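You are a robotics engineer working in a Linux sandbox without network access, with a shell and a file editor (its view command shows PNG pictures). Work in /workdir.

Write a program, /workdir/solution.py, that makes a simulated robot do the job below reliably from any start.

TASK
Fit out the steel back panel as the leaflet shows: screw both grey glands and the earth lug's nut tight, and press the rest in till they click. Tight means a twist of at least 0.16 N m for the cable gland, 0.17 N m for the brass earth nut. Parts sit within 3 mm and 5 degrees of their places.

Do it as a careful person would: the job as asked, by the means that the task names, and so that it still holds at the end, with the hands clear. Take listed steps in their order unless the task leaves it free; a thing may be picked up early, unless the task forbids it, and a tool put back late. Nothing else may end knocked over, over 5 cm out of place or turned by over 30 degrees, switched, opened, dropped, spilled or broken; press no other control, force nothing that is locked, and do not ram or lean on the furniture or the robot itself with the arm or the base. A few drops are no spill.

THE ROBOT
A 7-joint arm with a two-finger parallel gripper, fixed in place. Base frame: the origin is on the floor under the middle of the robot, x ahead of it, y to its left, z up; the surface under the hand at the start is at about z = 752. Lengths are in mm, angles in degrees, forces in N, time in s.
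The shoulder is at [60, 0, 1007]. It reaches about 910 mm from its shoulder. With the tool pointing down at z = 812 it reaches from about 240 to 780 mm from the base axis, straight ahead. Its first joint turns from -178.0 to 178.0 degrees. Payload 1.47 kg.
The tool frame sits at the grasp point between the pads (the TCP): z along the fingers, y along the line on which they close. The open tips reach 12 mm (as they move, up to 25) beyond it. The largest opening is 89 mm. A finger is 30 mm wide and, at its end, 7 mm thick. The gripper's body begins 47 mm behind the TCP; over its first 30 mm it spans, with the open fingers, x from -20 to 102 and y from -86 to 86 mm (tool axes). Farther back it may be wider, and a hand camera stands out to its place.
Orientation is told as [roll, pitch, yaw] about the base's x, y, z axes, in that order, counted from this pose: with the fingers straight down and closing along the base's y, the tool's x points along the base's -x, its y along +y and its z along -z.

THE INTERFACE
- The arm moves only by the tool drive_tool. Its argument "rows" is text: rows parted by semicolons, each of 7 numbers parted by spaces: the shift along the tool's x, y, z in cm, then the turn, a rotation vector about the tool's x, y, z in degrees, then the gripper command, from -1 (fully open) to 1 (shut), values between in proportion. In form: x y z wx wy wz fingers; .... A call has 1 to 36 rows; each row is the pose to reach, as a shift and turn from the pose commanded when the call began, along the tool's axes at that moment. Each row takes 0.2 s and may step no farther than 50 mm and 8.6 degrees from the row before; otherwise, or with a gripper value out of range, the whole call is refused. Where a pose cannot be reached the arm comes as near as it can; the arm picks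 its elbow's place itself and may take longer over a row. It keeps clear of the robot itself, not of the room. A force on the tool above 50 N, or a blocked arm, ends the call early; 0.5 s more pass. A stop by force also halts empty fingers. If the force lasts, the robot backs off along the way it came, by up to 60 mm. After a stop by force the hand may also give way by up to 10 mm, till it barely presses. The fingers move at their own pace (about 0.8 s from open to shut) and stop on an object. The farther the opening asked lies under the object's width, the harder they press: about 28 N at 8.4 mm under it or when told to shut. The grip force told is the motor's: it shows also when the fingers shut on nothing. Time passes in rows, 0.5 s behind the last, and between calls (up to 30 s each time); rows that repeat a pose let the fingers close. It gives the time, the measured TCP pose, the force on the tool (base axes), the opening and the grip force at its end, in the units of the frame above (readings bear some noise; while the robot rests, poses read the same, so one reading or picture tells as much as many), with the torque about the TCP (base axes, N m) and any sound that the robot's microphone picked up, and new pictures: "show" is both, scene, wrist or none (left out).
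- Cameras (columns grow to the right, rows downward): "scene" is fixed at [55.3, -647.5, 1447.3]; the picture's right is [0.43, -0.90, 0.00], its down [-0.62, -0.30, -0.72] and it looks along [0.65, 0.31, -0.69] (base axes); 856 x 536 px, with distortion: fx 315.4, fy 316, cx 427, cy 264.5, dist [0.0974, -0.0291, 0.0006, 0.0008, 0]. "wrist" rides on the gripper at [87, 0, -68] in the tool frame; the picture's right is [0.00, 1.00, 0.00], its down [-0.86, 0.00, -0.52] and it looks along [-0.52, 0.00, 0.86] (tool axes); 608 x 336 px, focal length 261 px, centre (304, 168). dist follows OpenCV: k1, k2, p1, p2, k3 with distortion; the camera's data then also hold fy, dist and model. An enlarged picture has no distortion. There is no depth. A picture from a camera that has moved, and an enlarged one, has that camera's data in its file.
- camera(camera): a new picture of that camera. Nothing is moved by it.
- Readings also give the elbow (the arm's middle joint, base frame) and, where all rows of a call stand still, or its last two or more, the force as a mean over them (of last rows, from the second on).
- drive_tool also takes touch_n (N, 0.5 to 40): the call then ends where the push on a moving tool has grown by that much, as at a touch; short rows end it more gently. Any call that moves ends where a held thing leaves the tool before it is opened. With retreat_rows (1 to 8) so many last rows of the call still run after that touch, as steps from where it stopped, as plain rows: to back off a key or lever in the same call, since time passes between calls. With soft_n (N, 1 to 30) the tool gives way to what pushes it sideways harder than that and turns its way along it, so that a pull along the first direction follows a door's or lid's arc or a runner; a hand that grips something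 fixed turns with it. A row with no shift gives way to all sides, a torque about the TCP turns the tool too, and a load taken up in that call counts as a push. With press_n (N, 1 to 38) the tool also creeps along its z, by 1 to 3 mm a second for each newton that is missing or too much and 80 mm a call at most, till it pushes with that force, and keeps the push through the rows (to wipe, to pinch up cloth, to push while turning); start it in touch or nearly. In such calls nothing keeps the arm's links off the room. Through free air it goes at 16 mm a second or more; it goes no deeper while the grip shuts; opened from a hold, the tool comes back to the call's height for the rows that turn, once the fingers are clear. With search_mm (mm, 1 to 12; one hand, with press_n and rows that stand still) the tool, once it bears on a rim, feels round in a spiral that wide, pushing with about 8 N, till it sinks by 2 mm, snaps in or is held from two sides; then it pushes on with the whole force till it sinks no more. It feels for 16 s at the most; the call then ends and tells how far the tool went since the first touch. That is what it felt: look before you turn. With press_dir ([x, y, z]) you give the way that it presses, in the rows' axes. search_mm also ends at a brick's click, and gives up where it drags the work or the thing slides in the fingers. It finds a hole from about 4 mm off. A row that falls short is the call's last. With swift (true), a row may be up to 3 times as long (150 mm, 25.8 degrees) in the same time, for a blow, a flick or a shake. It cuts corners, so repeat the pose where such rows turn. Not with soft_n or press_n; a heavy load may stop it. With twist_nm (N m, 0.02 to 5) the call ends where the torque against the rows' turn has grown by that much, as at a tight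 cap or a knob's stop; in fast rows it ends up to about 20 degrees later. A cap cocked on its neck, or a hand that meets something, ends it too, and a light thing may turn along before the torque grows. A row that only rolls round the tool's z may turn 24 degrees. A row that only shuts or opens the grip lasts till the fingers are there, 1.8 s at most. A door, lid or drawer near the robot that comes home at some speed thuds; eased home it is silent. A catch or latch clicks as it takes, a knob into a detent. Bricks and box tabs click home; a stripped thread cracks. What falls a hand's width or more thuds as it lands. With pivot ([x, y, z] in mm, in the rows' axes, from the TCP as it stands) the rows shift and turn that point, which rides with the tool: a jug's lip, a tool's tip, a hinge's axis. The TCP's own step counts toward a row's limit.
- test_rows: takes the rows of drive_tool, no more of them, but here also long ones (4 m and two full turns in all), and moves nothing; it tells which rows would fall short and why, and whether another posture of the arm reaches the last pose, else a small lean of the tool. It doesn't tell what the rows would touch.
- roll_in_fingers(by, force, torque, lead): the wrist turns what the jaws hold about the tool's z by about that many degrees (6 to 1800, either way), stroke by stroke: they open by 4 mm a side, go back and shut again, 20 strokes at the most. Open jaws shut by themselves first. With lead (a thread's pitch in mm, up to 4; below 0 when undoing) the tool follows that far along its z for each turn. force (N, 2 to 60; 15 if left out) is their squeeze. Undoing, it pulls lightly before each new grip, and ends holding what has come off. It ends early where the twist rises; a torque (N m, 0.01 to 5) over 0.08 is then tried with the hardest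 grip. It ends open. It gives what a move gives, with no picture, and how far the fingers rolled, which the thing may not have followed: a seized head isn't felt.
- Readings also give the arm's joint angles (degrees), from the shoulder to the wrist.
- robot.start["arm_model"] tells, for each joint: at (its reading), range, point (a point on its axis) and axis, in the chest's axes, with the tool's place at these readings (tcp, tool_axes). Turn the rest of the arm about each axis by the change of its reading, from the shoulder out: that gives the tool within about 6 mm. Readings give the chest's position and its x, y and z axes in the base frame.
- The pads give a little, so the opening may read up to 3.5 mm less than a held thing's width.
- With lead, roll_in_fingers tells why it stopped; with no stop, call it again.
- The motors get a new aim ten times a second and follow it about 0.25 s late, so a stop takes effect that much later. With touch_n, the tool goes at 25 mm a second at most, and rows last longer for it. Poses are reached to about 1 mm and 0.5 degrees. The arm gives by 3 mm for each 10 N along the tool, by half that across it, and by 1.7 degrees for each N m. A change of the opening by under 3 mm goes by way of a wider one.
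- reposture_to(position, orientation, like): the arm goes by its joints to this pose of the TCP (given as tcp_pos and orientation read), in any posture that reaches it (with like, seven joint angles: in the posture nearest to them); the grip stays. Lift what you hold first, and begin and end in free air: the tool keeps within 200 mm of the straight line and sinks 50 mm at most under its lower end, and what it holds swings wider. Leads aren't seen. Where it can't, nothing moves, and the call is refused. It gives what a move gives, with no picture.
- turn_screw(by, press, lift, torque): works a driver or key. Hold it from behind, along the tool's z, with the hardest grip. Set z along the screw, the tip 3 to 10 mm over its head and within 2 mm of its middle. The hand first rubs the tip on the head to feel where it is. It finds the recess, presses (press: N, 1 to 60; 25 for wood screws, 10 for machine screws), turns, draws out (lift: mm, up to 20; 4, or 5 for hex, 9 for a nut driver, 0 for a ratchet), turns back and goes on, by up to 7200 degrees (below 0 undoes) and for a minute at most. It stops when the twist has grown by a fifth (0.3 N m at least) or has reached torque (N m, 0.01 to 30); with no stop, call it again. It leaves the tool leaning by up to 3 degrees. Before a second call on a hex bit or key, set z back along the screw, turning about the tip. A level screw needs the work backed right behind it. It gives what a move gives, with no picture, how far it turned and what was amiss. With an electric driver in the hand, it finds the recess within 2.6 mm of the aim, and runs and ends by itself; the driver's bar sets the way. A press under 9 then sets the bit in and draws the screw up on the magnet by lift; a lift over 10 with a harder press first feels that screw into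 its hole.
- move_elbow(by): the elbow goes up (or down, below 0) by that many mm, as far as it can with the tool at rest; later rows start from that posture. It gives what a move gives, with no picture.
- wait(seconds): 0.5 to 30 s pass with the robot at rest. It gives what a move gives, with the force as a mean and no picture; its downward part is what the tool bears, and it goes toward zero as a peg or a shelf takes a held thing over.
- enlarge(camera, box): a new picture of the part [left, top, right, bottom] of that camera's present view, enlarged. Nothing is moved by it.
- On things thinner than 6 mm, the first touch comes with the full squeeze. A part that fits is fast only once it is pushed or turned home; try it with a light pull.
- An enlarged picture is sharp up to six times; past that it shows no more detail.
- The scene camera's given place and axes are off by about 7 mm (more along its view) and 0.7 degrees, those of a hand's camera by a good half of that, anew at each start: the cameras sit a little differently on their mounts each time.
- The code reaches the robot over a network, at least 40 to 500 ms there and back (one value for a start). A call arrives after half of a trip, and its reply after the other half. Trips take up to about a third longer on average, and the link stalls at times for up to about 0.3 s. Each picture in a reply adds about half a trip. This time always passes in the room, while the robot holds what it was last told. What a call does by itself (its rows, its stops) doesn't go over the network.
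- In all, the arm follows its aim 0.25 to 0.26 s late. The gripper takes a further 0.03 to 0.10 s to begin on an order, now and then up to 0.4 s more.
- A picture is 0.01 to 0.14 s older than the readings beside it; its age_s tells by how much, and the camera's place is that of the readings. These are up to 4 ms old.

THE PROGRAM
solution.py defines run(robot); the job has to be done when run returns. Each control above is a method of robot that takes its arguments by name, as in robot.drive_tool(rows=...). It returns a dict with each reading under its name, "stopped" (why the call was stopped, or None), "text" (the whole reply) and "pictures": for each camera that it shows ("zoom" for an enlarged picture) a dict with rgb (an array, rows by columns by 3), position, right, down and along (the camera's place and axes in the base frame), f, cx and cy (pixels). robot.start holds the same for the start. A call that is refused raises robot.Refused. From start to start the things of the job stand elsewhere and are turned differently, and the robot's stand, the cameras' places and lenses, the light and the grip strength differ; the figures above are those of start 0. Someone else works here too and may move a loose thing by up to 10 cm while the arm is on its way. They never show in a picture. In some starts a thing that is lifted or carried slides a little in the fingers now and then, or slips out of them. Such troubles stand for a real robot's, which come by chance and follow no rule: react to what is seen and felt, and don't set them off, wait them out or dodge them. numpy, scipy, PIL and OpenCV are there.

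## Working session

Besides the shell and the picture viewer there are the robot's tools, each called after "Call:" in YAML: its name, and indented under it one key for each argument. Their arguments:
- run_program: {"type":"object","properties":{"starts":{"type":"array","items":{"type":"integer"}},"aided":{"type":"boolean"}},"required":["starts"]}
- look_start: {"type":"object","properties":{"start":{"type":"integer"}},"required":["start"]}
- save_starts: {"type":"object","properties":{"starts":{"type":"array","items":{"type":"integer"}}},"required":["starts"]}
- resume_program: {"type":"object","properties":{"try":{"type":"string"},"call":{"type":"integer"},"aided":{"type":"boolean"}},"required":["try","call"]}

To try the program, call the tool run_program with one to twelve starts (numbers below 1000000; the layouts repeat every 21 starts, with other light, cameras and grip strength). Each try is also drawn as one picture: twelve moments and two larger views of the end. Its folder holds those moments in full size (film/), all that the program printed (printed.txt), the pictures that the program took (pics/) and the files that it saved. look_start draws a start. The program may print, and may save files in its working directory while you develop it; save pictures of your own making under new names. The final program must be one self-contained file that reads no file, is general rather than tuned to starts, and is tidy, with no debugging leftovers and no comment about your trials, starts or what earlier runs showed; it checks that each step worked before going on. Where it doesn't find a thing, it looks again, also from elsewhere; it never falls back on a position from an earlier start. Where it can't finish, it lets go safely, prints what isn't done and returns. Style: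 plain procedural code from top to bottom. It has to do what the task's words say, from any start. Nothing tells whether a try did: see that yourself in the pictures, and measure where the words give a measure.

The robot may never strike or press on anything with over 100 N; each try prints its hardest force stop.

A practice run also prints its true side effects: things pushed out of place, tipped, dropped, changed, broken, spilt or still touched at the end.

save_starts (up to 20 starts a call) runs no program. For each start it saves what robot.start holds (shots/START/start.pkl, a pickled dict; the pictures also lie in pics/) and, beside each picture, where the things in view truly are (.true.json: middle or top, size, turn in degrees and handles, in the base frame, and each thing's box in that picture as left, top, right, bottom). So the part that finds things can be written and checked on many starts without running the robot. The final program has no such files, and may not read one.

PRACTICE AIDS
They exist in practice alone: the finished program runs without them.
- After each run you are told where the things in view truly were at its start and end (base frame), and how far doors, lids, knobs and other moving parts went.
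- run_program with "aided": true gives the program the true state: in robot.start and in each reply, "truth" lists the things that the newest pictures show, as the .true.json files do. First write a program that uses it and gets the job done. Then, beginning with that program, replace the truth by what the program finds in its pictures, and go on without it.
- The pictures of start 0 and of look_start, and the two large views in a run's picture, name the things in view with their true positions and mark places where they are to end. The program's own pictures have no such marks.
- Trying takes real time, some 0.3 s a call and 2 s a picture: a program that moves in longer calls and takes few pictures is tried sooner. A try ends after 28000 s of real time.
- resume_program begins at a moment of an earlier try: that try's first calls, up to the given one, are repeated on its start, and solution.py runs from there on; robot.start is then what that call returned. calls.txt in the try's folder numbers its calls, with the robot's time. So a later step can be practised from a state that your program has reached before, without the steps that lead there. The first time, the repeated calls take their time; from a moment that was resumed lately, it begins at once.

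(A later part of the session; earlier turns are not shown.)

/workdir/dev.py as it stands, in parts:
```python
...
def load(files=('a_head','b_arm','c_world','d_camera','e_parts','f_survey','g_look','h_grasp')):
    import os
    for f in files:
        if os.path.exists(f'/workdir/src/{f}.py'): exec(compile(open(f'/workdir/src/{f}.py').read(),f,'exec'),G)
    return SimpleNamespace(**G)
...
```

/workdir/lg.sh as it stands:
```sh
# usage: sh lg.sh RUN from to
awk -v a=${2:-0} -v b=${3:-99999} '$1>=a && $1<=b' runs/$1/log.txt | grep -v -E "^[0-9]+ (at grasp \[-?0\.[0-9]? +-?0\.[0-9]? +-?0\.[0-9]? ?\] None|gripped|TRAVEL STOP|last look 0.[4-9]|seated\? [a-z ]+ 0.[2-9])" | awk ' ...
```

Call:
run_program:
  starts: [14,9,0,1,2,5,6,7]
  aided: true

```text
start 14: the program ran to its end; ended at 2130 s after 1061 calls; force stops 0; side effects: none; picture: runs/022_start14/film.png
truly, at the start (base frame, mm): earth lug middle [520.0, 17.0, 767.0], turned -90.0 degrees; rubber buffer middle [601.0, 616.0, 750.0], turned -138.0 degrees; rubber buffer middle [242.0, 512.0, 750.0], turned 138.0 degrees; rubber buffer middle [260.0, 398.0, 750.0], turned 59.0 degrees; rubber buffer middle [259.0, 596.0, 750.0], turned 153.0 degrees; stepped grommet middle [590.0, 510.0, 752.0], turned 127.0 degrees; stepped grommet middle [395.0, 559.0, 761.0], turned -90.0 degrees; stepped grommet middle [580.0, 443.0, 752.0], turned 16.0 degrees; cable clip middle [264.0, -78.0, 751.0], turned -165.0 degrees; cable clip middle [240.0, 217.0, 751.0], turned -36.0 degrees; cable clip middle [375.0, -118.0, 751.0], turned 65.0 degrees; green signal lamp middle [621.0, 6.0, 754.0], turned -10.0 degrees; red signal lamp middle [588.0, 142.0, 754.0], turned -11.0 degrees; cable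 gland middle [583.0, 323.0, 753.0], turned -97.0 degrees; cable gland middle [562.0, 228.0, 758.0], turned 68.0 degrees; brass earth nut middle [505.0, 81.0, 755.0], turned 176.0 degrees
truly, at the end (base frame, mm): earth lug middle [424.0, 441.0, 774.0], turned -94.0 degrees; rubber buffer middle [508.0, 132.0, 773.0], turned -172.0 degrees; rubber buffer middle [342.0, 468.0, 773.0], turned 128.0 degrees; rubber buffer middle [342.0, 132.0, 773.0], turned 20.0 degrees; rubber buffer middle [508.0, 468.0, 773.0], turned 78.0 degrees; stepped grommet middle [363.0, 315.0, 776.0], turned 140.0 degrees; stepped grommet middle [363.0, 415.0, 776.0], turned -83.0 degrees; stepped grommet middle [363.0, 365.0, 776.0], turned 28.0 degrees; cable clip middle [425.0, 170.0, 774.0], turned -90.0 degrees; cable clip middle [425.0, 225.0, 774.0], turned -90.0 degrees; cable clip middle [425.0, 280.0, 774.0], turned 90.0 degrees; vent grille middle [477.0, 370.0, 772.0], turned -90.0 degrees; green signal lamp middle [487.0, 260.0, 775.0], turned 24.0 degrees; red signal lamp middle [487.0, 205.0, 775.0], turned -35.0 degrees; cable gland middle [363.0, 188.0, 780.0], turned 124.0 degrees; cable gland middle [363.0, 252.0, 780.0], turned 120.0 degrees
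The panel is fitted out.

start 9: the program ran to its end; ended at 1976 s after 1030 calls; force stops 0; side effects: none; picture: runs/022_start9/film.png
truly, at the start (base frame, mm): earth lug middle [670.0, -83.0, 767.0], turned -90.0 degrees; rubber buffer middle [709.0, 427.0, 751.0], turned 17.0 degrees; rubber buffer middle [659.0, 526.0, 753.0], turned 139.0 degrees; rubber buffer middle [735.0, 264.0, 751.0], turned -59.0 degrees; rubber buffer middle [435.0, 350.0, 750.0], turned -74.0 degrees; stepped grommet middle [424.0, 570.0, 752.0], turned 9.0 degrees; stepped grommet middle [449.0, 642.0, 752.0], turned -171.0 degrees; stepped grommet middle [436.0, 248.0, 752.0], turned -94.0 degrees; cable clip middle [720.0, -32.0, 751.0], turned -175.0 degrees; cable clip middle [484.0, -21.0, 751.0], turned 0.0 degrees; cable clip middle [439.0, -53.0, 752.0], turned 130.0 degrees; vent grille middle [798.0, 445.0, 748.0], turned -133.0 degrees; green signal lamp middle [382.0, -124.0, 754.0], turned -72.0 degrees; red signal lamp middle [395.0, -189.0, 754.0], turned 26.0 degrees; cable gland middle [407.0, 142.0, 758.0], turned 23.0 degrees; cable gland middle [401.0, 75.0, 758.0], turned 142.0 degrees
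truly, at the end (base frame, mm): earth lug middle [576.0, 341.0, 774.0], turned -90.0 degrees; rubber buffer middle [658.0, 32.0, 773.0], turned -95.0 degrees; rubber buffer middle [658.0, 368.0, 773.0], turned 114.0 degrees; rubber buffer middle [492.0, 368.0, 773.0], turned -93.0 degrees; rubber buffer middle [492.0, 32.0, 773.0], turned -98.0 degrees; stepped grommet middle [513.0, 215.0, 776.0], turned 41.0 degrees; stepped grommet middle [513.0, 315.0, 776.0], turned -161.0 degrees; stepped grommet middle [513.0, 265.0, 776.0], turned -18.0 degrees; cable clip middle [575.0, 70.0, 774.0], turned 90.0 degrees; cable clip middle [575.0, 125.0, 774.0], turned -90.0 degrees; cable clip middle [575.0, 180.0, 774.0], turned 90.0 degrees; vent grille middle [627.0, 270.0, 772.0], turned -90.0 degrees; green signal lamp middle [637.0, 160.0, 775.0], turned -29.0 degrees; red signal lamp middle [637.0, 105.0, 775.0], turned 78.0 degrees; cable gland middle [513.0, 88.0, 780.0], turned 0.0 degrees; cable gland middle [513.0, 152.0, 780.0], turned 120.0 degrees
The panel is fitted out.

start 0: the program ran to its end; ended at 2180 s after 925 calls; force stops 0; side effects: none; picture: runs/022_start0/film.png
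truly, at the start (base frame, mm): earth lug middle [570.0, -83.0, 767.0], turned -90.0 degrees; rubber buffer middle [574.0, 610.0, 750.0], turned -172.0 degrees; rubber buffer middle [295.0, 516.0, 750.0], turned -77.0 degrees; rubber buffer middle [656.0, 485.0, 750.0], turned 167.0 degrees; rubber buffer middle [298.0, 567.0, 750.0], turned 2.0 degrees; stepped grommet middle [614.0, 308.0, 755.0], turned -106.0 degrees; stepped grommet middle [456.0, 647.0, 752.0], turned 127.0 degrees; stepped grommet middle [472.0, 421.0, 764.0], turned -169.0 degrees; cable clip middle [315.0, 159.0, 751.0], turned 51.0 degrees; cable clip middle [316.0, -185.0, 751.0], turned 45.0 degrees; cable clip middle [613.0, -109.0, 751.0], turned -1.0 degrees; vent grille middle [298.0, 337.0, 748.0], turned -64.0 degrees; green signal lamp middle [301.0, -16.0, 754.0], turned -25.0 degrees; red signal lamp middle [611.0, 97.0, 754.0], turned -141.0 degrees; cable gland middle [617.0, -156.0, 758.0], turned -99.0 degrees; cable gland middle [769.0, -112.0, 758.0], turned -24.0 degrees
truly, at the end (base frame, mm): earth lug middle [474.0, 341.0, 774.0], turned -90.0 degrees; rubber buffer middle [392.0, 368.0, 773.0], turned 62.0 degrees; rubber buffer middle [392.0, 32.0, 773.0], turned -147.0 degrees; rubber buffer middle [558.0, 368.0, 773.0], turned 128.0 degrees; rubber buffer middle [558.0, 32.0, 773.0], turned -73.0 degrees; stepped grommet middle [413.0, 315.0, 776.0], turned -157.0 degrees; stepped grommet middle [413.0, 215.0, 776.0], turned 92.0 degrees; stepped grommet middle [413.0, 265.0, 776.0], turned 118.0 degrees; cable clip middle [475.0, 70.0, 774.0], turned 90.0 degrees; cable clip middle [475.0, 180.0, 774.0], turned 90.0 degrees; cable clip middle [475.0,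 125.0, 774.0], turned 90.0 degrees; vent grille middle [527.0, 270.0, 772.0], turned -90.0 degrees; green signal lamp middle [537.0, 160.0, 775.0], turned -5.0 degrees; red signal lamp middle [537.0, 105.0, 775.0], turned -128.0 degrees; cable gland middle [413.0, 152.0, 780.0], turned 180.0 degrees; cable gland middle [413.0, 88.0, 780.0], turned -120.0 degrees
The panel is fitted out.

start 1: the program ran to its end; ended at 2026 s after 875 calls; force stops 0; side effects: none; picture: runs/022_start1/film.png
truly, at the start (base frame, mm): earth lug middle [709.0, 168.0, 767.0], turned -45.0 degrees; rubber buffer middle [157.0, 329.0, 750.0], turned 75.0 degrees; rubber buffer middle [136.0, 594.0, 750.0], turned 133.0 degrees; rubber buffer middle [377.0, 686.0, 750.0], turned -172.0 degrees; rubber buffer middle [190.0, 425.0, 758.0], turned 16.0 degrees; stepped grommet middle [494.0, 479.0, 752.0], turned 108.0 degrees; stepped grommet middle [431.0, 528.0, 752.0], turned 25.0 degrees; stepped grommet middle [225.0, 322.0, 752.0], turned 71.0 degrees; cable clip middle [818.0, 35.0, 751.0], turned 169.0 degrees; cable clip middle [782.0, 229.0, 751.0], turned 120.0 degrees; cable clip middle [605.0, -84.0, 751.0], turned 173.0 degrees; vent grille middle [265.0, 598.0, 757.0], turned -45.0 degrees; green signal lamp middle [545.0, -42.0, 754.0], turned -144.0 degrees; red signal lamp middle [677.0, -120.0, 754.0], turned -177.0 degrees; cable gland middle [481.0, 23.0, 758.0], turned 21.0 degrees; cable gland middle [354.0, 141.0, 758.0], turned -135.0 degrees
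truly, at the end (base frame, mm): earth lug middle [342.0, 400.0, 774.0], turned -45.0 degrees; rubber buffer middle [382.0, 478.0, 773.0], turned 52.0 degrees; rubber buffer middle [619.0, 241.0, 773.0], turned 37.0 degrees; rubber buffer middle [502.0, 123.0, 773.0], turned -167.0 degrees; rubber buffer middle [264.0, 361.0, 773.0], turned 2.0 degrees; stepped grommet middle [387.0, 267.0, 776.0], turned 37.0 degrees; stepped grommet middle [352.0, 303.0, 776.0], turned 12.0 degrees; stepped grommet middle [317.0, 338.0, 776.0], turned 113.0 degrees; cable clip middle [495.0, 248.0, 774.0], turned 135.0 degrees; cable clip middle [456.0, 287.0, 774.0], turned 135.0 degrees; vent grille middle [429.0, 387.0, 772.0], turned -45.0 degrees; green signal lamp middle [514.0, 316.0, 775.0], turned -119.0 degrees; red signal lamp middle [553.0, 277.0, 775.0], turned -140.0 degrees; cable gland middle [432.0, 223.0, 780.0], turned 45.0 degrees; cable gland middle [477.0, 178.0, 780.0], turned -135.0 degrees; brass earth nut middle [332.0, 410.0, 781.0], turned -24.0 degrees
The panel is fitted out.

start 2: the program ran to its end; ended at 1407 s after 726 calls; force stops 0; side effects: none; picture: runs/022_start2/film.png
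truly, at the start (base frame, mm): earth lug middle [620.0, -283.0, 767.0], turned -90.0 degrees; rubber buffer middle [334.0, 244.0, 750.0], turned 73.0 degrees; rubber buffer middle [413.0, 223.0, 757.0], turned 124.0 degrees; rubber buffer middle [704.0, 246.0, 750.0], turned 80.0 degrees; rubber buffer middle [600.0, 458.0, 750.0], turned 37.0 degrees; stepped grommet middle [352.0, 172.0, 752.0], turned 97.0 degrees; stepped grommet middle [696.0, 16.0, 752.0], turned -110.0 degrees; stepped grommet middle [370.0, 305.0, 752.0], turned 141.0 degrees; cable clip middle [379.0, -450.0, 751.0], turned 96.0 degrees; cable clip middle [360.0, -356.0, 751.0], turned 127.0 degrees; cable clip middle [367.0, -66.0, 751.0], turned 157.0 degrees; vent grille middle [610.0, 335.0, 757.0], turned -90.0 degrees; green signal lamp middle [656.0, -170.0, 754.0], turned -42.0 degrees; red signal lamp middle [703.0, -408.0, 754.0], turned -126.0 degrees; cable gland middle [717.0, -345.0, 758.0], turned 119.0 degrees; cable gland middle [347.0, -193.0, 758.0], turned 65.0 degrees
truly, at the end (base frame, mm): earth lug middle [523.0, 140.0, 774.0], turned -95.0 degrees; rubber buffer middle [608.0, 168.0, 773.0], turned 34.0 degrees; rubber buffer middle [442.0, 168.0, 773.0], turned 74.0 degrees; rubber buffer middle [442.0, -168.0, 773.0], turned 33.0 degrees; stepped grommet middle [463.0, 115.0, 776.0], turned 125.0 degrees; stepped grommet middle [463.0, 65.0, 776.0], turned -169.0 degrees; stepped grommet middle [463.0, 15.0, 776.0], turned 133.0 degrees; cable clip middle [525.0, -75.0, 774.0], turned 90.0 degrees; cable clip middle [525.0, -20.0, 774.0], turned 90.0 degrees; cable clip middle [525.0, -130.0, 774.0], turned 90.0 degrees; vent grille middle [577.0, 70.0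, 772.0], turned -90.0 degrees; green signal lamp middle [587.0, -40.0, 775.0], turned -41.0 degrees; cable gland middle [463.0, -112.0, 780.0], turned 0.0 degrees; cable gland middle [463.0, -48.0, 780.0], turned 120.0 degrees; brass earth nut middle [525.0, 155.0, 781.0], turned -8.0 degrees
The panel is fitted out.

start 5: the program ran to its end; ended at 1837 s after 840 calls; force stops 0; side effects: none; picture: runs/022_start5/film.png
truly, at the start (base frame, mm): earth lug middle [344.0, -462.0, 767.0], turned -135.0 degrees; rubber buffer middle [518.0, 27.0, 750.0], turned 136.0 degrees; rubber buffer middle [748.0, 218.0, 750.0], turned -63.0 degrees; rubber buffer middle [388.0, -59.0, 750.0], turned 26.0 degrees; rubber buffer middle [804.0, 63.0, 750.0], turned 58.0 degrees; stepped grommet middle [543.0, 129.0, 752.0], turned 52.0 degrees; stepped grommet middle [597.0, 172.0, 752.0], turned -112.0 degrees; stepped grommet middle [697.0, 196.0, 752.0], turned 158.0 degrees; cable clip middle [205.0, -231.0, 751.0], turned -3.0 degrees; cable clip middle [187.0, -522.0, 751.0], turned -98.0 degrees; cable clip middle [391.0, -522.0, 751.0], turned -124.0 degrees; vent grille middle [774.0, -18.0, 757.0], turned -135.0 degrees; green signal lamp middle [209.0, -600.0, 754.0], turned 35.0 degrees; red signal lamp middle [359.0, -566.0, 754.0], turned -54.0 degrees; cable gland middle [576.0, -316.0, 758.0], turned -134.0 degrees; cable gland middle [33.0, -389.0, 758.0], turned 26.0 degrees
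truly, at the end (base frame, mm): earth lug middle [577.0, -95.0, 774.0], turned -135.0 degrees; rubber buffer middle [300.0, -255.0, 773.0], turned 125.0 degrees; rubber buffer middle [655.0, -134.0, 773.0], turned -144.0 degrees; rubber buffer middle [537.0, -17.0, 773.0], turned 36.0 degrees; rubber buffer middle [417.0, -372.0, 773.0], turned -22.0 degrees; stepped grommet middle [479.0, -105.0, 776.0], turned 52.0 degrees; stepped grommet middle [444.0, -140.0, 776.0], turned -139.0 degrees; stepped grommet middle [515.0, -69.0, 776.0], turned 140.0 degrees; cable clip middle [424.0, -247.0, 774.0], turned -135.0 degrees; cable clip middle [463.0, -209.0, 774.0], turned 45.0 degrees; cable clip middle [385.0, -286.0, 774.0], turned -135.0 degrees; vent grille middle [564.0, -182.0, 772.0], turned -135.0 degrees; green signal lamp middle [493.0, -266.0, 775.0], turned 106.0 degrees; red signal lamp middle [454.0, -305.0, 775.0], turned -149.0 degrees; cable gland middle [400.0, -184.0, 780.0], turned 75.0 degrees; cable gland middle [354.0, -230.0, 780.0], turned 75.0 degrees
The panel is fitted out.

start 6: the program ran to its end; ended at 1816 s after 880 calls; force stops 0; side effects: none; picture: runs/022_start6/film.png
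truly, at the start (base frame, mm): earth lug middle [570.0, -133.0, 767.0], turned -90.0 degrees; rubber buffer middle [503.0, 560.0, 751.0], turned 166.0 degrees; rubber buffer middle [385.0, 567.0, 750.0], turned 70.0 degrees; rubber buffer middle [297.0, 377.0, 750.0], turned 63.0 degrees; rubber buffer middle [610.0, 404.0, 751.0], turned 98.0 degrees; stepped grommet middle [287.0, 172.0, 752.0], turned -157.0 degrees; stepped grommet middle [329.0, 102.0, 752.0], turned 29.0 degrees; stepped grommet middle [617.0, 250.0, 752.0], turned -93.0 degrees; cable clip middle [297.0, -249.0, 751.0], turned 157.0 degrees; cable clip middle [639.0, -90.0, 751.0], turned -37.0 degrees; cable clip middle [680.0, -199.0, 751.0], turned -14.0 degrees; vent grille middle [738.0, 523.0, 748.0], turned 173.0 degrees; green signal lamp middle [554.0, -264.0, 754.0], turned 52.0 degrees; red signal lamp middle [629.0, 107.0, 754.0], turned 160.0 degrees; cable gland middle [733.0, -133.0, 758.0], turned 0.0 degrees; cable gland middle [330.0, -18.0, 758.0], turned -73.0 degrees
truly, at the end (base frame, mm): earth lug middle [476.0, 291.0, 774.0], turned -90.0 degrees; rubber buffer middle [558.0, -18.0, 773.0], turned 88.0 degrees; rubber buffer middle [558.0, 318.0, 773.0], turned -9.0 degrees; rubber buffer middle [392.0, -18.0, 773.0], turned 6.0 degrees; rubber buffer middle [392.0, 318.0, 773.0], turned 150.0 degrees; stepped grommet middle [413.0, 165.0, 776.0], turned -165.0 degrees; stepped grommet middle [413.0, 265.0, 776.0], turned 82.0 degrees; stepped grommet middle [413.0, 215.0, 776.0], turned -26.0 degrees; cable clip middle [475.0, 75.0, 774.0], turned -90.0 degrees; cable clip middle [475.0, 20.0, 774.0], turned 90.0 degrees; cable clip middle [475.0, 130.0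, 774.0], turned -90.0 degrees; vent grille middle [527.0, 220.0, 772.0], turned 90.0 degrees; green signal lamp middle [537.0, 110.0, 775.0], turned 160.0 degrees; red signal lamp middle [537.0, 55.0, 775.0], turned 104.0 degrees; cable gland middle [413.0, 38.0, 780.0], turned 34.0 degrees; cable gland middle [413.0, 102.0, 780.0], turned -60.0 degrees
The panel is fitted out.

start 7: the program ran to its end; ended at 1768 s after 784 calls; force stops 0; side effects: none; picture: runs/022_start7/film.png
truly, at the start (base frame, mm): earth lug middle [571.0, -136.0, 767.0], turned -98.0 degrees; rubber buffer middle [296.0, 562.0, 750.0], turned -169.0 degrees; rubber buffer middle [661.0, 416.0, 750.0], turned 94.0 degrees; rubber buffer middle [383.0, 407.0, 758.0], turned 52.0 degrees; rubber buffer middle [379.0, 599.0, 750.0], turned -49.0 degrees; stepped grommet middle [298.0, 199.0, 752.0], turned -72.0 degrees; stepped grommet middle [309.0, 261.0, 752.0], turned 70.0 degrees; stepped grommet middle [574.0, 615.0, 752.0], turned -29.0 degrees; cable clip middle [626.0, 131.0, 751.0], turned 76.0 degrees; cable clip middle [444.0, -164.0, 760.0], turned 1.0 degrees; cable clip middle [297.0, -44.0, 751.0], turned 15.0 degrees; vent grille middle [301.0, 481.0, 748.0], turned -3.0 degrees; green signal lamp middle [521.0, -335.0, 754.0], turned 134.0 degrees; red signal lamp middle [332.0, 151.0, 754.0], turned 91.0 degrees; cable gland middle [310.0, -92.0, 758.0], turned 20.0 degrees; cable gland middle [327.0, 40.0, 758.0], turned -123.0 degrees
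truly, at the end (base frame, mm): earth lug middle [475.0, 291.0, 774.0], turned -90.0 degrees; rubber buffer middle [558.0, -18.0, 773.0], turned 119.0 degrees; rubber buffer middle [558.0, 318.0, 773.0], turned 30.0 degrees; rubber buffer middle [392.0, 318.0, 773.0], turned 44.0 degrees; rubber buffer middle [392.0, -18.0, 773.0], turned -105.0 degrees; stepped grommet middle [413.0, 215.0, 776.0], turned -115.0 degrees; stepped grommet middle [413.0, 265.0, 776.0], turned 88.0 degrees; stepped grommet middle [413.0, 165.0, 776.0], turned -44.0 degrees; cable clip middle [475.0, 20.0, 774.0], turned 90.0 degrees; cable clip middle [475.0, 130.0, 774.0], turned 90.0 degrees; cable clip middle [475.0, 75.0, 774.0], turned 90.0 degrees; vent grille middle [527.0, 220.0, 772.0], turned 90.0 degrees; green signal lamp middle [537.0, 110.0, 775.0], turned -171.0 degrees; red signal lamp middle [537.0, 55.0, 775.0], turned 67.0 degrees; cable gland middle [413.0, 38.0, 780.0], turned 60.0 degrees; cable gland middle [413.0, 102.0, 780.0], turned -160.0 degrees
The panel is fitted out.
```

```bash
cd /workdir; for s in 2 14 0 1 5 6 7 9; do echo "== $s"; awk '/--- grasp lug/{f=1} /--- grasp buffer/{f=0} f' runs/022_start$s/log.txt | grep -E "lug \[|roll|seated|hold|lowered|searched|press" | sed -e "s/the tool went since the first touch: /went/" -e "s/stopped: the twist at the wrist rose to the torque asked for/TORQUE/" -e "s/truth [a-z ]* e/e/" -e 's/  */ /g' | cut -c1-190; done
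```

```text
== 2
956 hold 0.62 [0.5 0.4 0.5] 1.0 e[0.5 0.3 1.1] t0
965 lug [0. 0. 0.] [-0. -0.3 16.8] [-0.3, 0.3, 0.3]
972 lug [-0. 1.1 0. ] [ 0.2 1.2 17.9] [0.7, 0.0, 0.5]
979 lug [-1. 0.5 0. ] [-1.6 0.5 17.6] [-1.0, -0.2, 1.2]
983 lug [-1. -0.6 0. ] [-0.8 -0.1 17.1] [0.4, 0.4, 0.4]
989 lug [ 0. -1.1 0. ] [ 0.3 -1. 9.7] [0.1, 0.8, 0.8]
991 press 4 0 [0.0, 0.8, -0.3] []
994 seated? lug 0.59 [-0.7 -0.1 0.2] e[ 0.7 -0.3 0.1] t0
994 DONE lug []
1031 hold 0.52 [-1.1 0.4 -0.5] 0.4 no truth
1038 lowered [-0.6 -0.1 13.5] 14.3 [1.0, 0.4, 0.5]
1055 press 9 3 [0.1, 1.0, 1.3] ['went[1.4, 0.3, -3.9]', 'stopped in row 5: it sank and bears again, or is held from two sides; the commanded pose i']
1055 searched [1.5 1.6 1.5]
1115 roll [-155.9 -0.6 66.6] ['fingers rolled: 1090.0', 'strokes: 7']
1191 roll [-155.2 -0.9 64.9] ['fingers rolled: 1031.0', 'strokes: 8', 'TORQUE']
1206 roll [-155.5 -0.5 65. ] ['fingers rolled: 80.0', 'strokes: 2']
1209 seated? nut 0.58 [-0.4 0.1 0.3] e[ 2.7 14. 6.4] t0
== 14
1590 hold 0.63 [-0.3 -0.5 -0.2] 1.1 e[-0.1 1.4 -0.4] t0
1602 lug [0. 0. 0.] [-0.1 -0.2 8.3] [0.9, 1.4, 0.2]
1604 press 4 0 [3.2, 1.8, 0.4] []
1607 seated? lug 0.24 [-0.2 -0.3 0.1] e[ 0.4 0.7 -0.1] t0
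1607 DONE lug []
1646 hold 0.49 [-0.6 -0.4 -1.2] -1.2 no truth
1653 lowered [-0.6 0.7 13.8] 14.3 [-0.4, -0.1, 1.0]
1658 press 9 3 [0.4, 0.9, 0.3] ['went[0.4, -2.4, -8.9]', 'stopped in row 5: it sank and bears again, or is held from two sides; the commanded pose i']
1658 searched [ 0.7 -1.2 4.7]
1719 roll [-153.5 0.2 69.2] ['fingers rolled: 1080.0', 'strokes: 7']
1787 roll [-153.9 0.8 66.1] ['fingers rolled: 1080.0', 'strokes: 7']
1807 roll [-153.7 0.7 66.5] ['fingers rolled: 2.0', 'strokes: 2', 'TORQUE']
1816 roll [-153.7 0.8 66.3] ['fingers rolled: 80.0', 'strokes: 2']
1819 seated? nut 0.59 [ 0.2 -0.1 -0.2] e[-0.6 1.1 -0.8] t0
== 0
1474 hold 0.61 [-0.2 0. 0.3] 0.6 e[ 0.2 -0.2 0.2] t0
1482 lug [0. 0. 0.] [-0.5 -0.4 11.6] [0.7, -0.3, 0.2]
1490 lug [-0. 1.1 0. ] [-0.5 0.6 13.9] [-0.7, 0.0, 0.3]
1496 lug [-1. 0.5 0. ] [-1.1 0.1 15.3] [-1.0, -0.6, 0.0]
1502 lug [-1. -0.6 0. ] [-0.5 -1. 15.9] [0.6, -0.5, -0.3]
1512 lug [ 0. -1.1 0. ] [-0.2 -0.4 0. ] [-0.2, -0.3, 0.5]
1517 seated? lug 0.54 [-0.5 -0.1 0.1] e[ 0.9 -0.2 0.1] t0
1517 DONE lug []
1563 hold 0.54 [-0.3 -0.3 -0.2] 0.4 no truth
1574 lowered [-0.2 -0.4 5.8] 14.3 [1.1, -0.9, 0.6]
1634 roll [-154.7 0.7 71.6] ['fingers rolled: 1090.0', 'strokes: 7']
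1703 roll [-154.3 0.2 68.1] ['fingers rolled: 1080.0', 'strokes: 7']
1723 roll [-1.544e+02 1.000e-01 6.820e+01] ['fingers rolled: 2.0', 'strokes: 2', 'TORQUE']
1739 roll [-155. -0. 68.3] ['fingers rolled: 80.0', 'strokes: 3']
1744 seated? nut 0.63 [ 0.1 -0.1 0.2] e[ 0.9 14.1 6.4] t0
== 1
1204 hold 0.62 [-0.7 -0.6 0.1] -0.4 e[ 0.2 -0.8 -0.9] t0
1213 lug [0. 0. 0.] [-0.2 0.4 14.7] [0.3, 1.1, -0.6]
1218 lug [0.8 0.8 0. ] [ 1.2 0.8 15.9] [0.5, 0.1, 0.3]
1231 lug [-0.3 1.1 0. ] [-0.6 0.9 -0.3] [0.1, -0.1, 0.4]
1235 seated? lug 0.59 [-0.1 0.1 -0.2] e[-0.2 -0.8 0.2] t0
1235 DONE lug []
1291 hold 0.50 [ 0.6 -0.1 0.8] -0.9 no truth
1346 hold 0.56 [-0.3 0. 0.1] -0.7 no truth
1352 lowered [ 0.6 -0.1 13.7] 14.3 [-0.4, -0.1, 0.7]
1362 press 9 3 [-0.2, 0.4, -0.2] ['went[-0.2, -0.4, -0.4]', 'stopped in row 5: it sank and bears again, or is held from two sides; the commanded pose i']
1362 searched [-0.4 -0.5 5.6]
1425 roll [-155.1 0.7 71. ] ['fingers rolled: 1100.0', 'strokes: 7']
1502 roll [-155.2 0.8 68.4] ['fingers rolled: 1031.0', 'strokes: 8', 'TORQUE']
1514 roll [-155. 0.8 68.4] ['fingers rolled: 1.0', 'strokes: 2', 'TORQUE']
1518 seated? nut 0.62 [-0.1 -0.1 0.2] e[-10.3 9.3 6.5] t0
== 5
1301 hold 0.64 [-0.5 -0.5 0.3] 0.4 e[-1.3 -0.7 -1.4] t2
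1318 lug [0. 0. 0.] [0.2 0.3 0.3] [0.3, 0.4, -0.4]
1322 seated? lug 0.64 [ 0.3 -0.1 0.9] e[-0.7 0. 0. ] t0
1322 DONE lug []
1366 hold 0.54 [-0.7 0.1 0.6] -0.4 no truth
1376 lowered [ 1. 0.4 13.8] 14.3 [0.0, -0.8, 0.1]
1385 press 9 3 [0.0, 0.4, 0.4] ['went[-0.7, -0.2, -0.8]', 'stopped in row 5: it sank and bears again, or is held from two sides; the commanded pose i']
1385 searched [-0.4 -0.2 5.9]
1446 roll [-1.55e+02 -1.00e-01 7.17e+01] ['fingers rolled: 1090.0', 'strokes: 7']
1515 roll [-155.3 -0.3 70. ] ['fingers rolled: 1080.0', 'strokes: 7']
1534 roll [-155.3 0.3 70.3] ['fingers rolled: 1.0', 'strokes: 2', 'TORQUE']
1545 roll [-155.5 0.5 70.6] ['fingers rolled: 1.0', 'strokes: 2', 'TORQUE']
1549 seated? nut 0.56 [ 0.1 -0.3 -0.3] e[ 9.4 10.2 6.3] t0
== 6
1183 hold 0.63 [-0.3 0.7 0.2] -0.1 e[ 0.3 -0.1 -0.4] t0
1190 lug [0. 0. 0.] [ 0. 1. 15.9] [0.1, -0.3, 0.7]
1196 lug [-0. 1.1 0. ] [-0.6 1. 16.1] [0.5, 0.2, 1.1]
1201 lug [-1. 0.5 0. ] [-0.7 0.2 15.4] [-1.3, -0.8, -0.4]
1211 lug [-1. -0.6 0. ] [-0.8 -0.5 0.1] [0.5, -0.7, 1.3]
1214 seated? lug 0.62 [ 0.3 0.1 -0.2] e[-0.1 -1. 0.2] t0
1214 DONE lug []
1255 hold 0.52 [-1.1 0.5 -0.4] -0.1 no truth
1262 lowered [-0. 0.4 9.5] 14.3 [-0.5, 0.9, 0.1]
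1325 roll [-155.7 0.2 74.5] ['fingers rolled: 1090.0', 'strokes: 7']
1394 roll [-155. -0.7 73.4] ['fingers rolled: 1080.0', 'strokes: 7']
1433 roll [-155.2 -0.8 72.9] ['fingers rolled: 195.0', 'strokes: 4', 'TORQUE']
1444 roll [-155.3 -0.8 73. ] ['fingers rolled: 1.0', 'strokes: 2', 'TORQUE']
1448 seated? nut 0.57 [ 0.1 -0. 0.8] e[-0.1 13.4 6.5] t0
== 7
1256 hold 0.59 [-0.1 -0.4 0.2] -0.6 e[-0.6 -0.6 -0.7] t0
1273 lug [0. 0. 0.] [-0.4 -0.4 0.1] [0.1, 0.2, -0.3]
1277 seated? lug 0.48 [-0.6 0.1 0.6] e[-0.1 -0.3 -0.1] t0
1277 DONE lug []
1322 hold 0.56 [-1.3 0.1 -0.2] 0.3 no truth
1332 lowered [-0.1 0.7 5.7] 14.3 [-0.5, 1.1, 0.0]
1394 roll [-155.4 0. 70.8] ['fingers rolled: 1090.0', 'strokes: 7']
1470 roll [-1.556e+02 1.000e-01 6.900e+01] ['fingers rolled: 1031.0', 'strokes: 8', 'TORQUE']
1481 roll [-156.1 0.2 69. ] ['fingers rolled: 1.0', 'strokes: 2', 'TORQUE']
1485 seated? nut 0.58 [-0.2 0.2 0.2] e[-0.1 13.1 6.2] t0
== 9
1216 hold 0.63 [-0.5 -0.4 -0. ] -0.5 e[-0.2 -0.3 -0.8] t0
1223 lug [0. 0. 0.] [-0.1 -0. 11.9] [0.5, 1.3, 0.4]
1229 lug [-0. 1.1 0. ] [ 0.6 1.4 16. ] [-0.6, -0.8, 0.4]
1236 lug [-1. 0.5 0. ] [-0.6 0.9 3. ] [-2.8, -0.2, -0.7]
1238 press 4 0 [-2.9, -1.3, 3.4] []
1241 seated? lug 0.57 [0.2 0.1 0.1] e[-0.9 -0.4 0.1] t0
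1241 DONE lug []
1286 hold 0.47 [-0.6 0.3 0.6] -1.6 no truth
1335 hold 0.54 [-0.2 -0.3 0.8] 0.0 no truth
1343 lowered [-0.5 -0. 6.4] 14.3 [-0.8, -0.7, 0.1]
1403 roll [-154.7 -0.4 71.2] ['fingers rolled: 1070.0', 'strokes: 7']
1472 roll [-155.2 -0.3 69.7] ['fingers rolled: 1080.0', 'strokes: 7']
1492 roll [-154.9 -0.3 69. ] ['fingers rolled: 21.0', 'strokes: 2', 'TORQUE']
1500 roll [-155. -0.4 68.8] ['fingers rolled: 80.0', 'strokes: 2']
1504 seated? nut 0.60 [-0.1 -0.1 0.4] e[-0.9 13.9 6.4] t0
```

View /workdir/runs/022_start2/film.png

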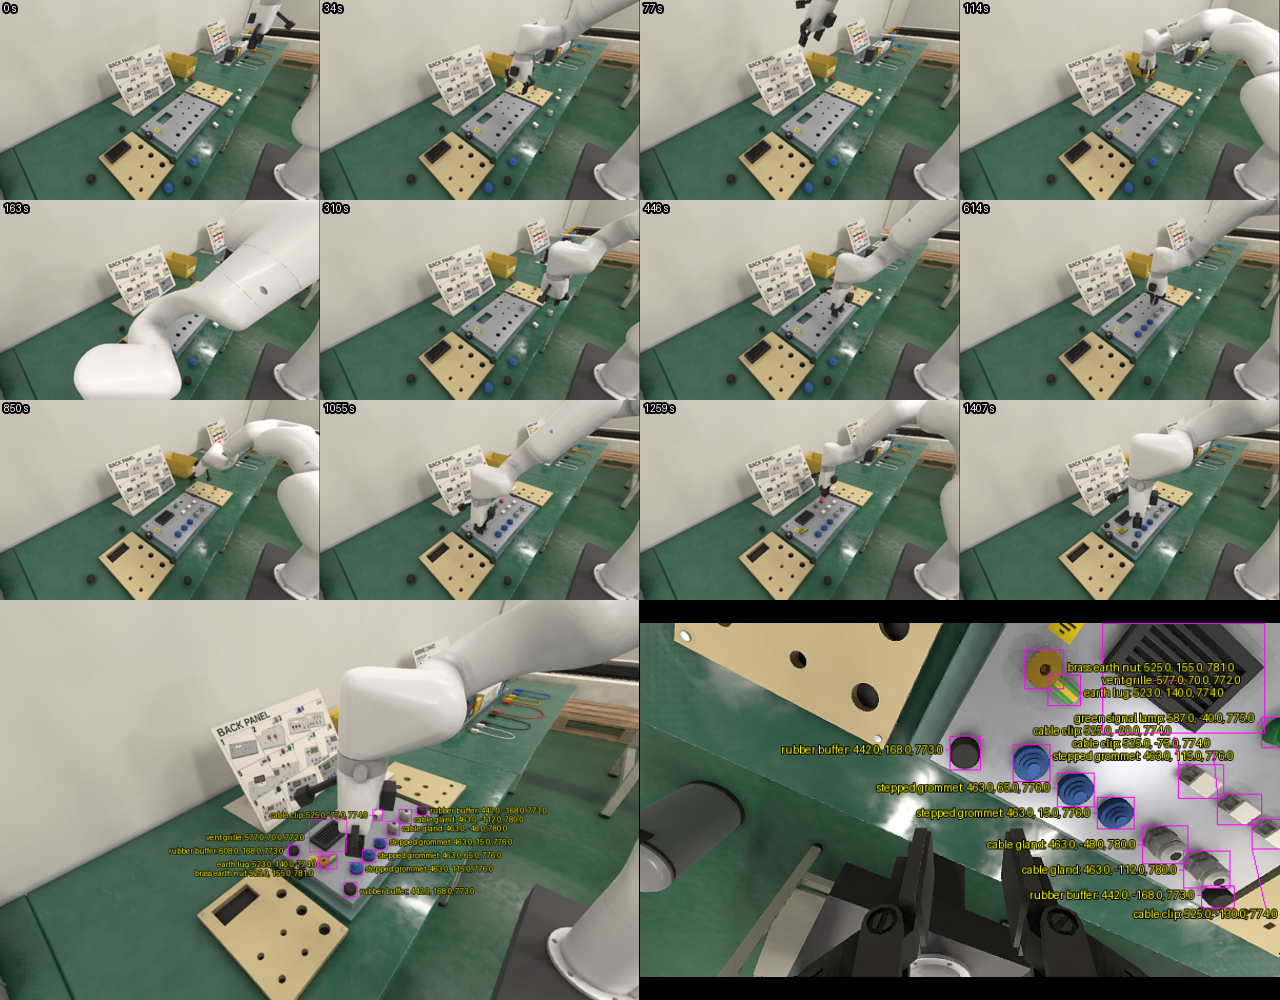

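```bash
cd /workdir && cat > t_lug.py <<'E'
import pickle, glob, sys, re, numpy as np
for run in sorted(glob.glob('runs/0[12][92]_start*')):
    out=[]
    for f in sorted(glob.glob(run+'/hold_*.pkl')):
        given, mount, bal, held, p, R, T = pickle.load(open(f,'rb'))
        for t in T:
            if 'lug' in t['name'] and t['centre'][2]>770:
                out.append(f"{held.kind}:{np.round(t['centre'],1).tolist()} {t.get('yaw', t.get('turn'))} t{t['tilt']}")
    print(run, out[:4])
print(T[0].keys())
E
python3 t_lug.py
```

```text
runs/012_start0 []
runs/019_start12 ['lug:[471.0, -201.0, 804.0] -135.0 t0', 'nut:[471.0, -201.0, 774.0] -135.0 t0', 'buffer:[471.0, -201.0, 774.0] -135.0 t0', 'buffer:[471.0, -201.0, 774.0] -135.0 t0']
runs/019_start14 []
runs/019_start16 ['lug:[272.0, 471.0, 805.0] -45.0 t0', 'nut:[272.0, 471.0, 774.0] -45.0 t0', 'buffer:[272.0, 471.0, 774.0] -45.0 t0', 'buffer:[272.0, 471.0, 774.0] -45.0 t0']
runs/019_start18 ['lug:[524.0, 290.0, 804.0] -90.0 t0', 'nut:[526.0, 291.0, 774.0] -90.0 t0', 'buffer:[526.0, 291.0, 774.0] -90.0 t0', 'buffer:[526.0, 291.0, 774.0] -90.0 t0']
runs/019_start19 ['lug:[574.0, 191.0, 804.0] -90.0 t0', 'nut:[575.0, 191.0, 774.0] -90.0 t0', 'buffer:[575.0, 191.0, 774.0] -90.0 t0', 'buffer:[575.0, 191.0, 774.0] -90.0 t0']
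runs/019_start3 ['lug:[425.0, 40.0, 804.0] -90.0 t0', 'nut:[425.0, 40.0, 774.0] -90.0 t0', 'buffer:[425.0, 40.0, 774.0] -90.0 t0', 'buffer:[425.0, 40.0, 774.0] -90.0 t0']
runs/019_start4 []
runs/019_start9 ['lug:[575.0, 340.0, 804.0] -90.0 t0', 'nut:[576.0, 341.0, 774.0] -90.0 t0', 'nut:[576.0, 341.0, 774.0] -90.0 t0', 'buffer:[576.0, 341.0, 774.0] -90.0 t0']
runs/022_start0 ['lug:[475.0, 341.0, 804.0] -90.0 t0', 'nut:[474.0, 341.0, 774.0] -90.0 t0', 'buffer:[474.0, 341.0, 774.0] -90.0 t0', 'buffer:[474.0, 341.0, 774.0] -90.0 t0']
runs/022_start1 ['lug:[342.0, 399.0, 804.0] -45.0 t0', 'nut:[342.0, 400.0, 774.0] -45.0 t0', 'nut:[342.0, 400.0, 774.0] -45.0 t0', 'buffer:[342.0, 400.0, 774.0] -45.0 t0']
runs/022_start14 ['lug:[424.0, 440.0, 804.0] -90.0 t0', 'nut:[424.0, 441.0, 774.0] -94.0 t0', 'buffer:[424.0, 441.0, 774.0] -94.0 t0', 'buffer:[424.0, 441.0, 774.0] -94.0 t0']
runs/022_start2 ['lug:[526.0, 140.0, 802.0] -90.0 t0', 'nut:[525.0, 140.0, 774.0] -90.0 t0', 'buffer:[523.0, 140.0, 774.0] -95.0 t0', 'buffer:[523.0, 140.0, 774.0] -95.0 t0']
runs/022_start5 ['lug:[577.0, -94.0, 805.0] -135.0 t2', 'nut:[577.0, -95.0, 774.0] -135.0 t0', 'buffer:[577.0, -95.0, 774.0] -135.0 t0', 'buffer:[577.0, -95.0, 774.0] -135.0 t0']
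runs/022_start6 ['lug:[476.0, 290.0, 804.0] -90.0 t0', 'nut:[476.0, 291.0, 774.0] -90.0 t0', 'buffer:[476.0, 291.0, 774.0] -90.0 t0', 'buffer:[476.0, 291.0, 774.0] -90.0 t0']
runs/022_start7 ['lug:[475.0, 290.0, 804.0] -90.0 t0', 'nut:[475.0, 290.0, 774.0] -90.0 t0', 'buffer:[475.0, 291.0, 774.0] -90.0 t0', 'buffer:[475.0, 291.0, 774.0] -90.0 t0']
runs/022_start9 ['lug:[575.0, 340.0, 805.0] -90.0 t0', 'nut:[576.0, 341.0, 774.0] -90.0 t0', 'nut:[576.0, 341.0, 774.0] -90.0 t0', 'buffer:[576.0, 341.0, 774.0] -90.0 t0']
dict_keys(['name', 'centre', 'size', 'yaw', 'tilt', 'foot_top_z'])
```

```bash
cd /workdir && ls runs/022_start2 | head -80; ls runs/022_start2/pics | wc -l; ls runs/022_start2/pics | tail -5; du -sh runs; df -h . | tail -1
```

```text
calls.txt
film
film.png
hold_001.pkl
hold_002.pkl
hold_004.pkl
hold_006.pkl
hold_008.pkl
hold_010.pkl
hold_012.pkl
hold_014.pkl
hold_016.pkl
hold_018.pkl
hold_020.pkl
hold_022.pkl
hold_023.pkl
hold_025.pkl
hold_027.pkl
hold_029.pkl
hold_031.pkl
hold_033.pkl
hold_035.pkl
log.txt
ov_001_hold.jpg
ov_002_hold.jpg
ov_003_seat.jpg
ov_004_hold.jpg
ov_005_seat.jpg
ov_006_hold.jpg
ov_007_seat.jpg
ov_008_hold.jpg
ov_009_seat.jpg
ov_010_hold.jpg
ov_011_seat.jpg
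ov_012_hold.jpg
ov_013_seat.jpg
ov_014_hold.jpg
ov_015_seat.jpg
ov_016_hold.jpg
ov_017_seat.jpg
ov_018_hold.jpg
ov_019_seat.jpg
ov_020_hold.jpg
ov_021_seat.jpg
ov_022_hold.jpg
ov_023_hold.jpg
ov_024_seat.jpg
ov_025_hold.jpg
ov_026_seat.jpg
ov_027_hold.jpg
ov_028_seat.jpg
ov_029_hold.jpg
ov_030_seat.jpg
ov_031_hold.jpg
ov_032_seat.jpg
ov_033_hold.jpg
ov_034_seat.jpg
ov_035_hold.jpg
ov_036_seat.jpg
pics
printed.txt
solution.py
292
759_zoom.png
771_zoom.json
771_zoom.png
780_zoom.json
780_zoom.png
2.7G	runs
/dev/vda        252G  4.4G   77G   6% /
```

```bash
cd /workdir && for s in 2 14 0 1 5 6 7 9; do echo "== $s"; grep -E "NOT DONE|LOST|NO WAY|REFUSED|PUT HERE|grasp [a-z ]* None|dragged|TRAVEL|no views|eased|press (22|34|14 6)|^[0-9]+ (cal|heard|SURVEY|put)" runs/022_start$s/log.txt | sed -e "s/SURVEY.*/SURVEY/" -e "s/the tool went since the first touch: /went/" -e 's/  */ /g' | cut -c1-130 | tr '\n' '|'; echo; done
```

```text
== 2
39 cal 0.128 [12, 12, 11, 7, 9, 5, 9, 10, 9] [-3.88 1.97 -5.7 0.07 -0.04 -0.28] [525.7 -1. 739.7]|82 SURVEY|140 put [-460. -142. 0.] [-0.5 0.5 0.5] [-0.4, -0.7, 0.2] True|869 put [ 450. -152. 0.] [ 0.4 -0.4 0.1] [0.0, -0.9, 1.6] True|1407 heard ['snap'] cpu 145|
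== 14
44 cal 0.146 [12, 11, 7, 10, 6, 9, 10, 9, 9] [ 1.05 1.93 0.94 -0.15 0.24 -0.68] [424.6 301.1 739.5]|92 SURVEY|155 put [485. 89. 16.] [ 0.1 0.2 -1.5] [0.0, -1.1, 0.6] False|206 put [545. 1. 16.] [-0.8 0.1 -1.6] [0.7, -0.7, -1.0] True|258 put [520. 18. 0.] [-0.2 0.3 0.8] [0.4, 0.4, 0.7] True|661 SURVEY|727 put [470. 58. 0.] [-0.4 -0.9 -0.9] [0.1, -0.1, -0.7] True|792 press 22 0 [-5.2, -7.2, 22.9] ['heard: snap']|967 put [490. -12. 0.] [ 0.5 -0. -0.1] [-0.4, 0.1, 0.8] True|1073 put [470. 18. 0.] [ 1.2 -1.4 -0.2] [-0.4, 0.3, -0.2] True|1291 --- grasp grille None|1337 dragged 45 -40 [ 27. -65. 0.] [ 0.3 1.4 -0.4] [0.1, -0.7, 3.4] []|1386 REFUSED [-39. -12. 2. 166. -45. -5. 38.] [-23. 11. 0. 159. 10. -20. -4.]|1398 put [500. 28. 0.] [-0.7 0.8 0.4] [0.5, 0.4, 0.6] True|1919 put [250. 188. 0.] [-0.3 -0.1 0. ] [-0.8, -0.3, -0.7] True|2130 heard ['snap'] cpu 380|
== 0
53 cal 0.125 [12, 10, 9, 11, 6, 11, 10, 9, 11] [-2.49 0.39 -3.33 -0.09 -0.31 0.06] [474.8 200.1 739.7]|120 SURVEY|192 put [470. 48. 0.] [-0.5 0.7 1.3] [0.3, 0.3, 0.5] True|429 put [470. 48. 0.] [ 1.1 -0.5 0.2] [0.6, -1.0, 2.7] False|659 put [470. 18. 0.] [ 0.1 0.2 -0.4] [0.7, 0.3, 0.8] True|850 put [470. 48. 0.] [0. 0.2 0.4] [0.1, -0.9, -0.2] True|1032 put [470. 48. 0.] [ 0. -0.4 1.1] [0.7, 0.4, 0.7] True|1299 put [ 460. -102. 0.] [0.4 0.2 0.5] [-0.2, -0.1, 0.7] True|1918 put [470. 48. 0.] [-0. -0.1 0.8] [-0.6, 1.0, 0.5] True|2108 put [470. 8. 0.] [0.3 0.7 0.1] [-0.6, 0.5, 0.4] True|2180 heard ['snap'] cpu 220|
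== 1
54 cal 0.127 [11, 11, 10, 7, 11, 5, 10, 10, 9] [ 1.83 1.82 -4.2 -0.06 0. -0.13] [441.2 299.7 739.8]|116 SURVEY|544 press 22 0 [-8.1, -6.7, 22.7] ['heard: snap']|619 press 22 0 [-6.2, -5.2, 20.8] ['heard: snap']|711 put [-460. -132. 0.] [ 0.2 -0.7 2.9] [1.0, -0.4, 1.0] True|761 put [-530. -142. 0.] [-0. -0.5 0.2] [0.7, -0.3, 0.4] False|1298 put [-460. -132. 0.] [ 0.5 -0.8 -0.6] [-0.4, -0.5, 0.3] False|1669 SURVEY|1902 put [-490. -152. 0.] [-0.1 -0.5 0.7] [-0.3, -0.9, -0.5] True|2026 heard ['snap'] cpu 209|
== 5
50 cal 0.089 [12, 11, 10, 4, 9, 5, 9, 10, 9] [ 5.95 0.59 -0.16 -0.42 0.06 0.21] [ 476.8 -194.4 739.6]|104 SURVEY|457 SURVEY|799 press 22 0 [-9.3, 2.4, 21.6] ['heard: snap']|925 put [ 460. -142. 0.] [ 0.2 0.3 -0.3] [0.7, -1.2, 2.5] False|1608 put [ 460. -132. 0.] [ 0.3 -0.7 0.2] [-0.5, 0.1, 1.0] True|1837 heard ['snap'] cpu 200|
== 6
44 cal 0.111 [12, 10, 8, 9, 7, 12, 10, 9, 11] [ 2.89 -0.22 4.93 0.03 0.01 0.07] [475.8 149.4 739.8]|92 SURVEY|199 put [470. 18. 0.] [0.2 0.1 1.1] [1.0, 0.4, 1.0] True|459 put [ 470. -102. 0.] [-0.3 -0.2 0.2] [-0.4, -0.7, -0.1] True|662 press 22 0 [-9.6, -3.9, 23.7] ['heard: snap']|827 REFUSED [-27. -4. -2. 150. -48. -15. 36.] [-25. 23. 0. 114. -40. 35. 89.]|841 put [470. 18. 0.] [1.2 0.8 0.8] [0.5, 0.2, 0.6] True|999 put [ 490. -142. 0.] [0.4 0.4 0.1] [-0.5, -0.3, 0.7] True|1538 REFUSED [ -28. -5. -7. 142. 111. 3. -115.] [-38. 11. 0. 143. 48. -17. -56.]|1552 put [470. 18. 0.] [-0.3 0.2 0.5] [-0.5, -0.4, -0.3] True|1664 press 22 0 [-9.8, -5.4, 22.7] ['heard: snap']|1763 put [470. 18. 0.] [-0.1 -0. 1.8] [-0.2, -0.1, 0.1] True|1816 heard ['snap'] cpu 205|
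== 7
50 cal 0.145 [11, 11, 8, 10, 5, 12, 10, 9, 11] [ 0.95 -2.55 -7.36 0.13 0.23 0.22] [474.6 149.1 739.5]|109 SURVEY|207 put [ 460. -142. 0.] [ 0.1 0.4 -0.1] [-0.1, 0.2, 0.2] True|278 eased [2.0, 3.3, 4.3] []|429 put [ 460. -142. 0.] [-0.3 -0.1 0.2] [0.6, -0.4, 0.1] True|647 put [470. -82. 0.] [0.2 0.7 0.2] [-0.4, 1.6, -0.1] True|727 press 22 0 [-9.0, -4.4, 23.2] ['heard: snap']|914 put [ 460. -142. 0.] [ 0.2 -0.2 -0.2] [-0.7, -0.6, -0.4] True|1767 heard ['snap'] cpu 186|
== 9
43 cal 0.126 [8, 10, 8, 11, 7, 12, 11, 9, 11] [-5.38 -0.71 -2.29 0.04 0.03 0.09] [574.7 199.9 739.7]|86 SURVEY|588 put [470. -52. 0.] [-0.7 0.8 0.3] [-0.1, 0.8, 0.4] True|666 put [470. -52. 0.] [0.3 0.5 0.3] [-0.6, 0.0, -0.7] True|697 put [ 460. -132. 0.] [-0.8 -1. 1. ] [0.1, -0.1, 0.3] True|732 put [ 530. -112. 0.] [ 0.7 0.2 -2. ] [0.1, -0.1, 0.1] False|867 REFUSED [-26. 34. -2. 98. -27. 67. -43.] [-17. 59. 0. 70. -40. 99. 144.]|880 put [ 520. -102. 0.] [ 0.2 -0. -0.3] [0.7, 0.3, 1.1] True|1024 put [ 520. -142. 0.] [-1. 0.2 1.2] [-0.4, 0.7, 0.7] True|1291 put [470. -52. 0.] [ 0.2 -0.9 0.7] [-0.5, -0.3, 2.2] True|1538 put [470. -52. 0.] [-0.4 -0. 0.4] [0.1, 0.4, 1.8] False|1686 put [470. -52. 0.] [ 0. -1. 0.2] [0.6, -1.3, 0.0] False|1824 put [470. -52. 20.] [-0.4 0.1 -0.1] [0.0, -0.9, 0.1] True|1874 put [ 543. -142. 13.] [-0.4 -0.5 1.5] [-0.5, 0.8, -0.3] True|1916 put [ 540. -112. 0.] [ 1.1 -0.1 1. ] [-0.5, 0.1, 0.5] True|1976 heard ['snap'] cpu 264|
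```

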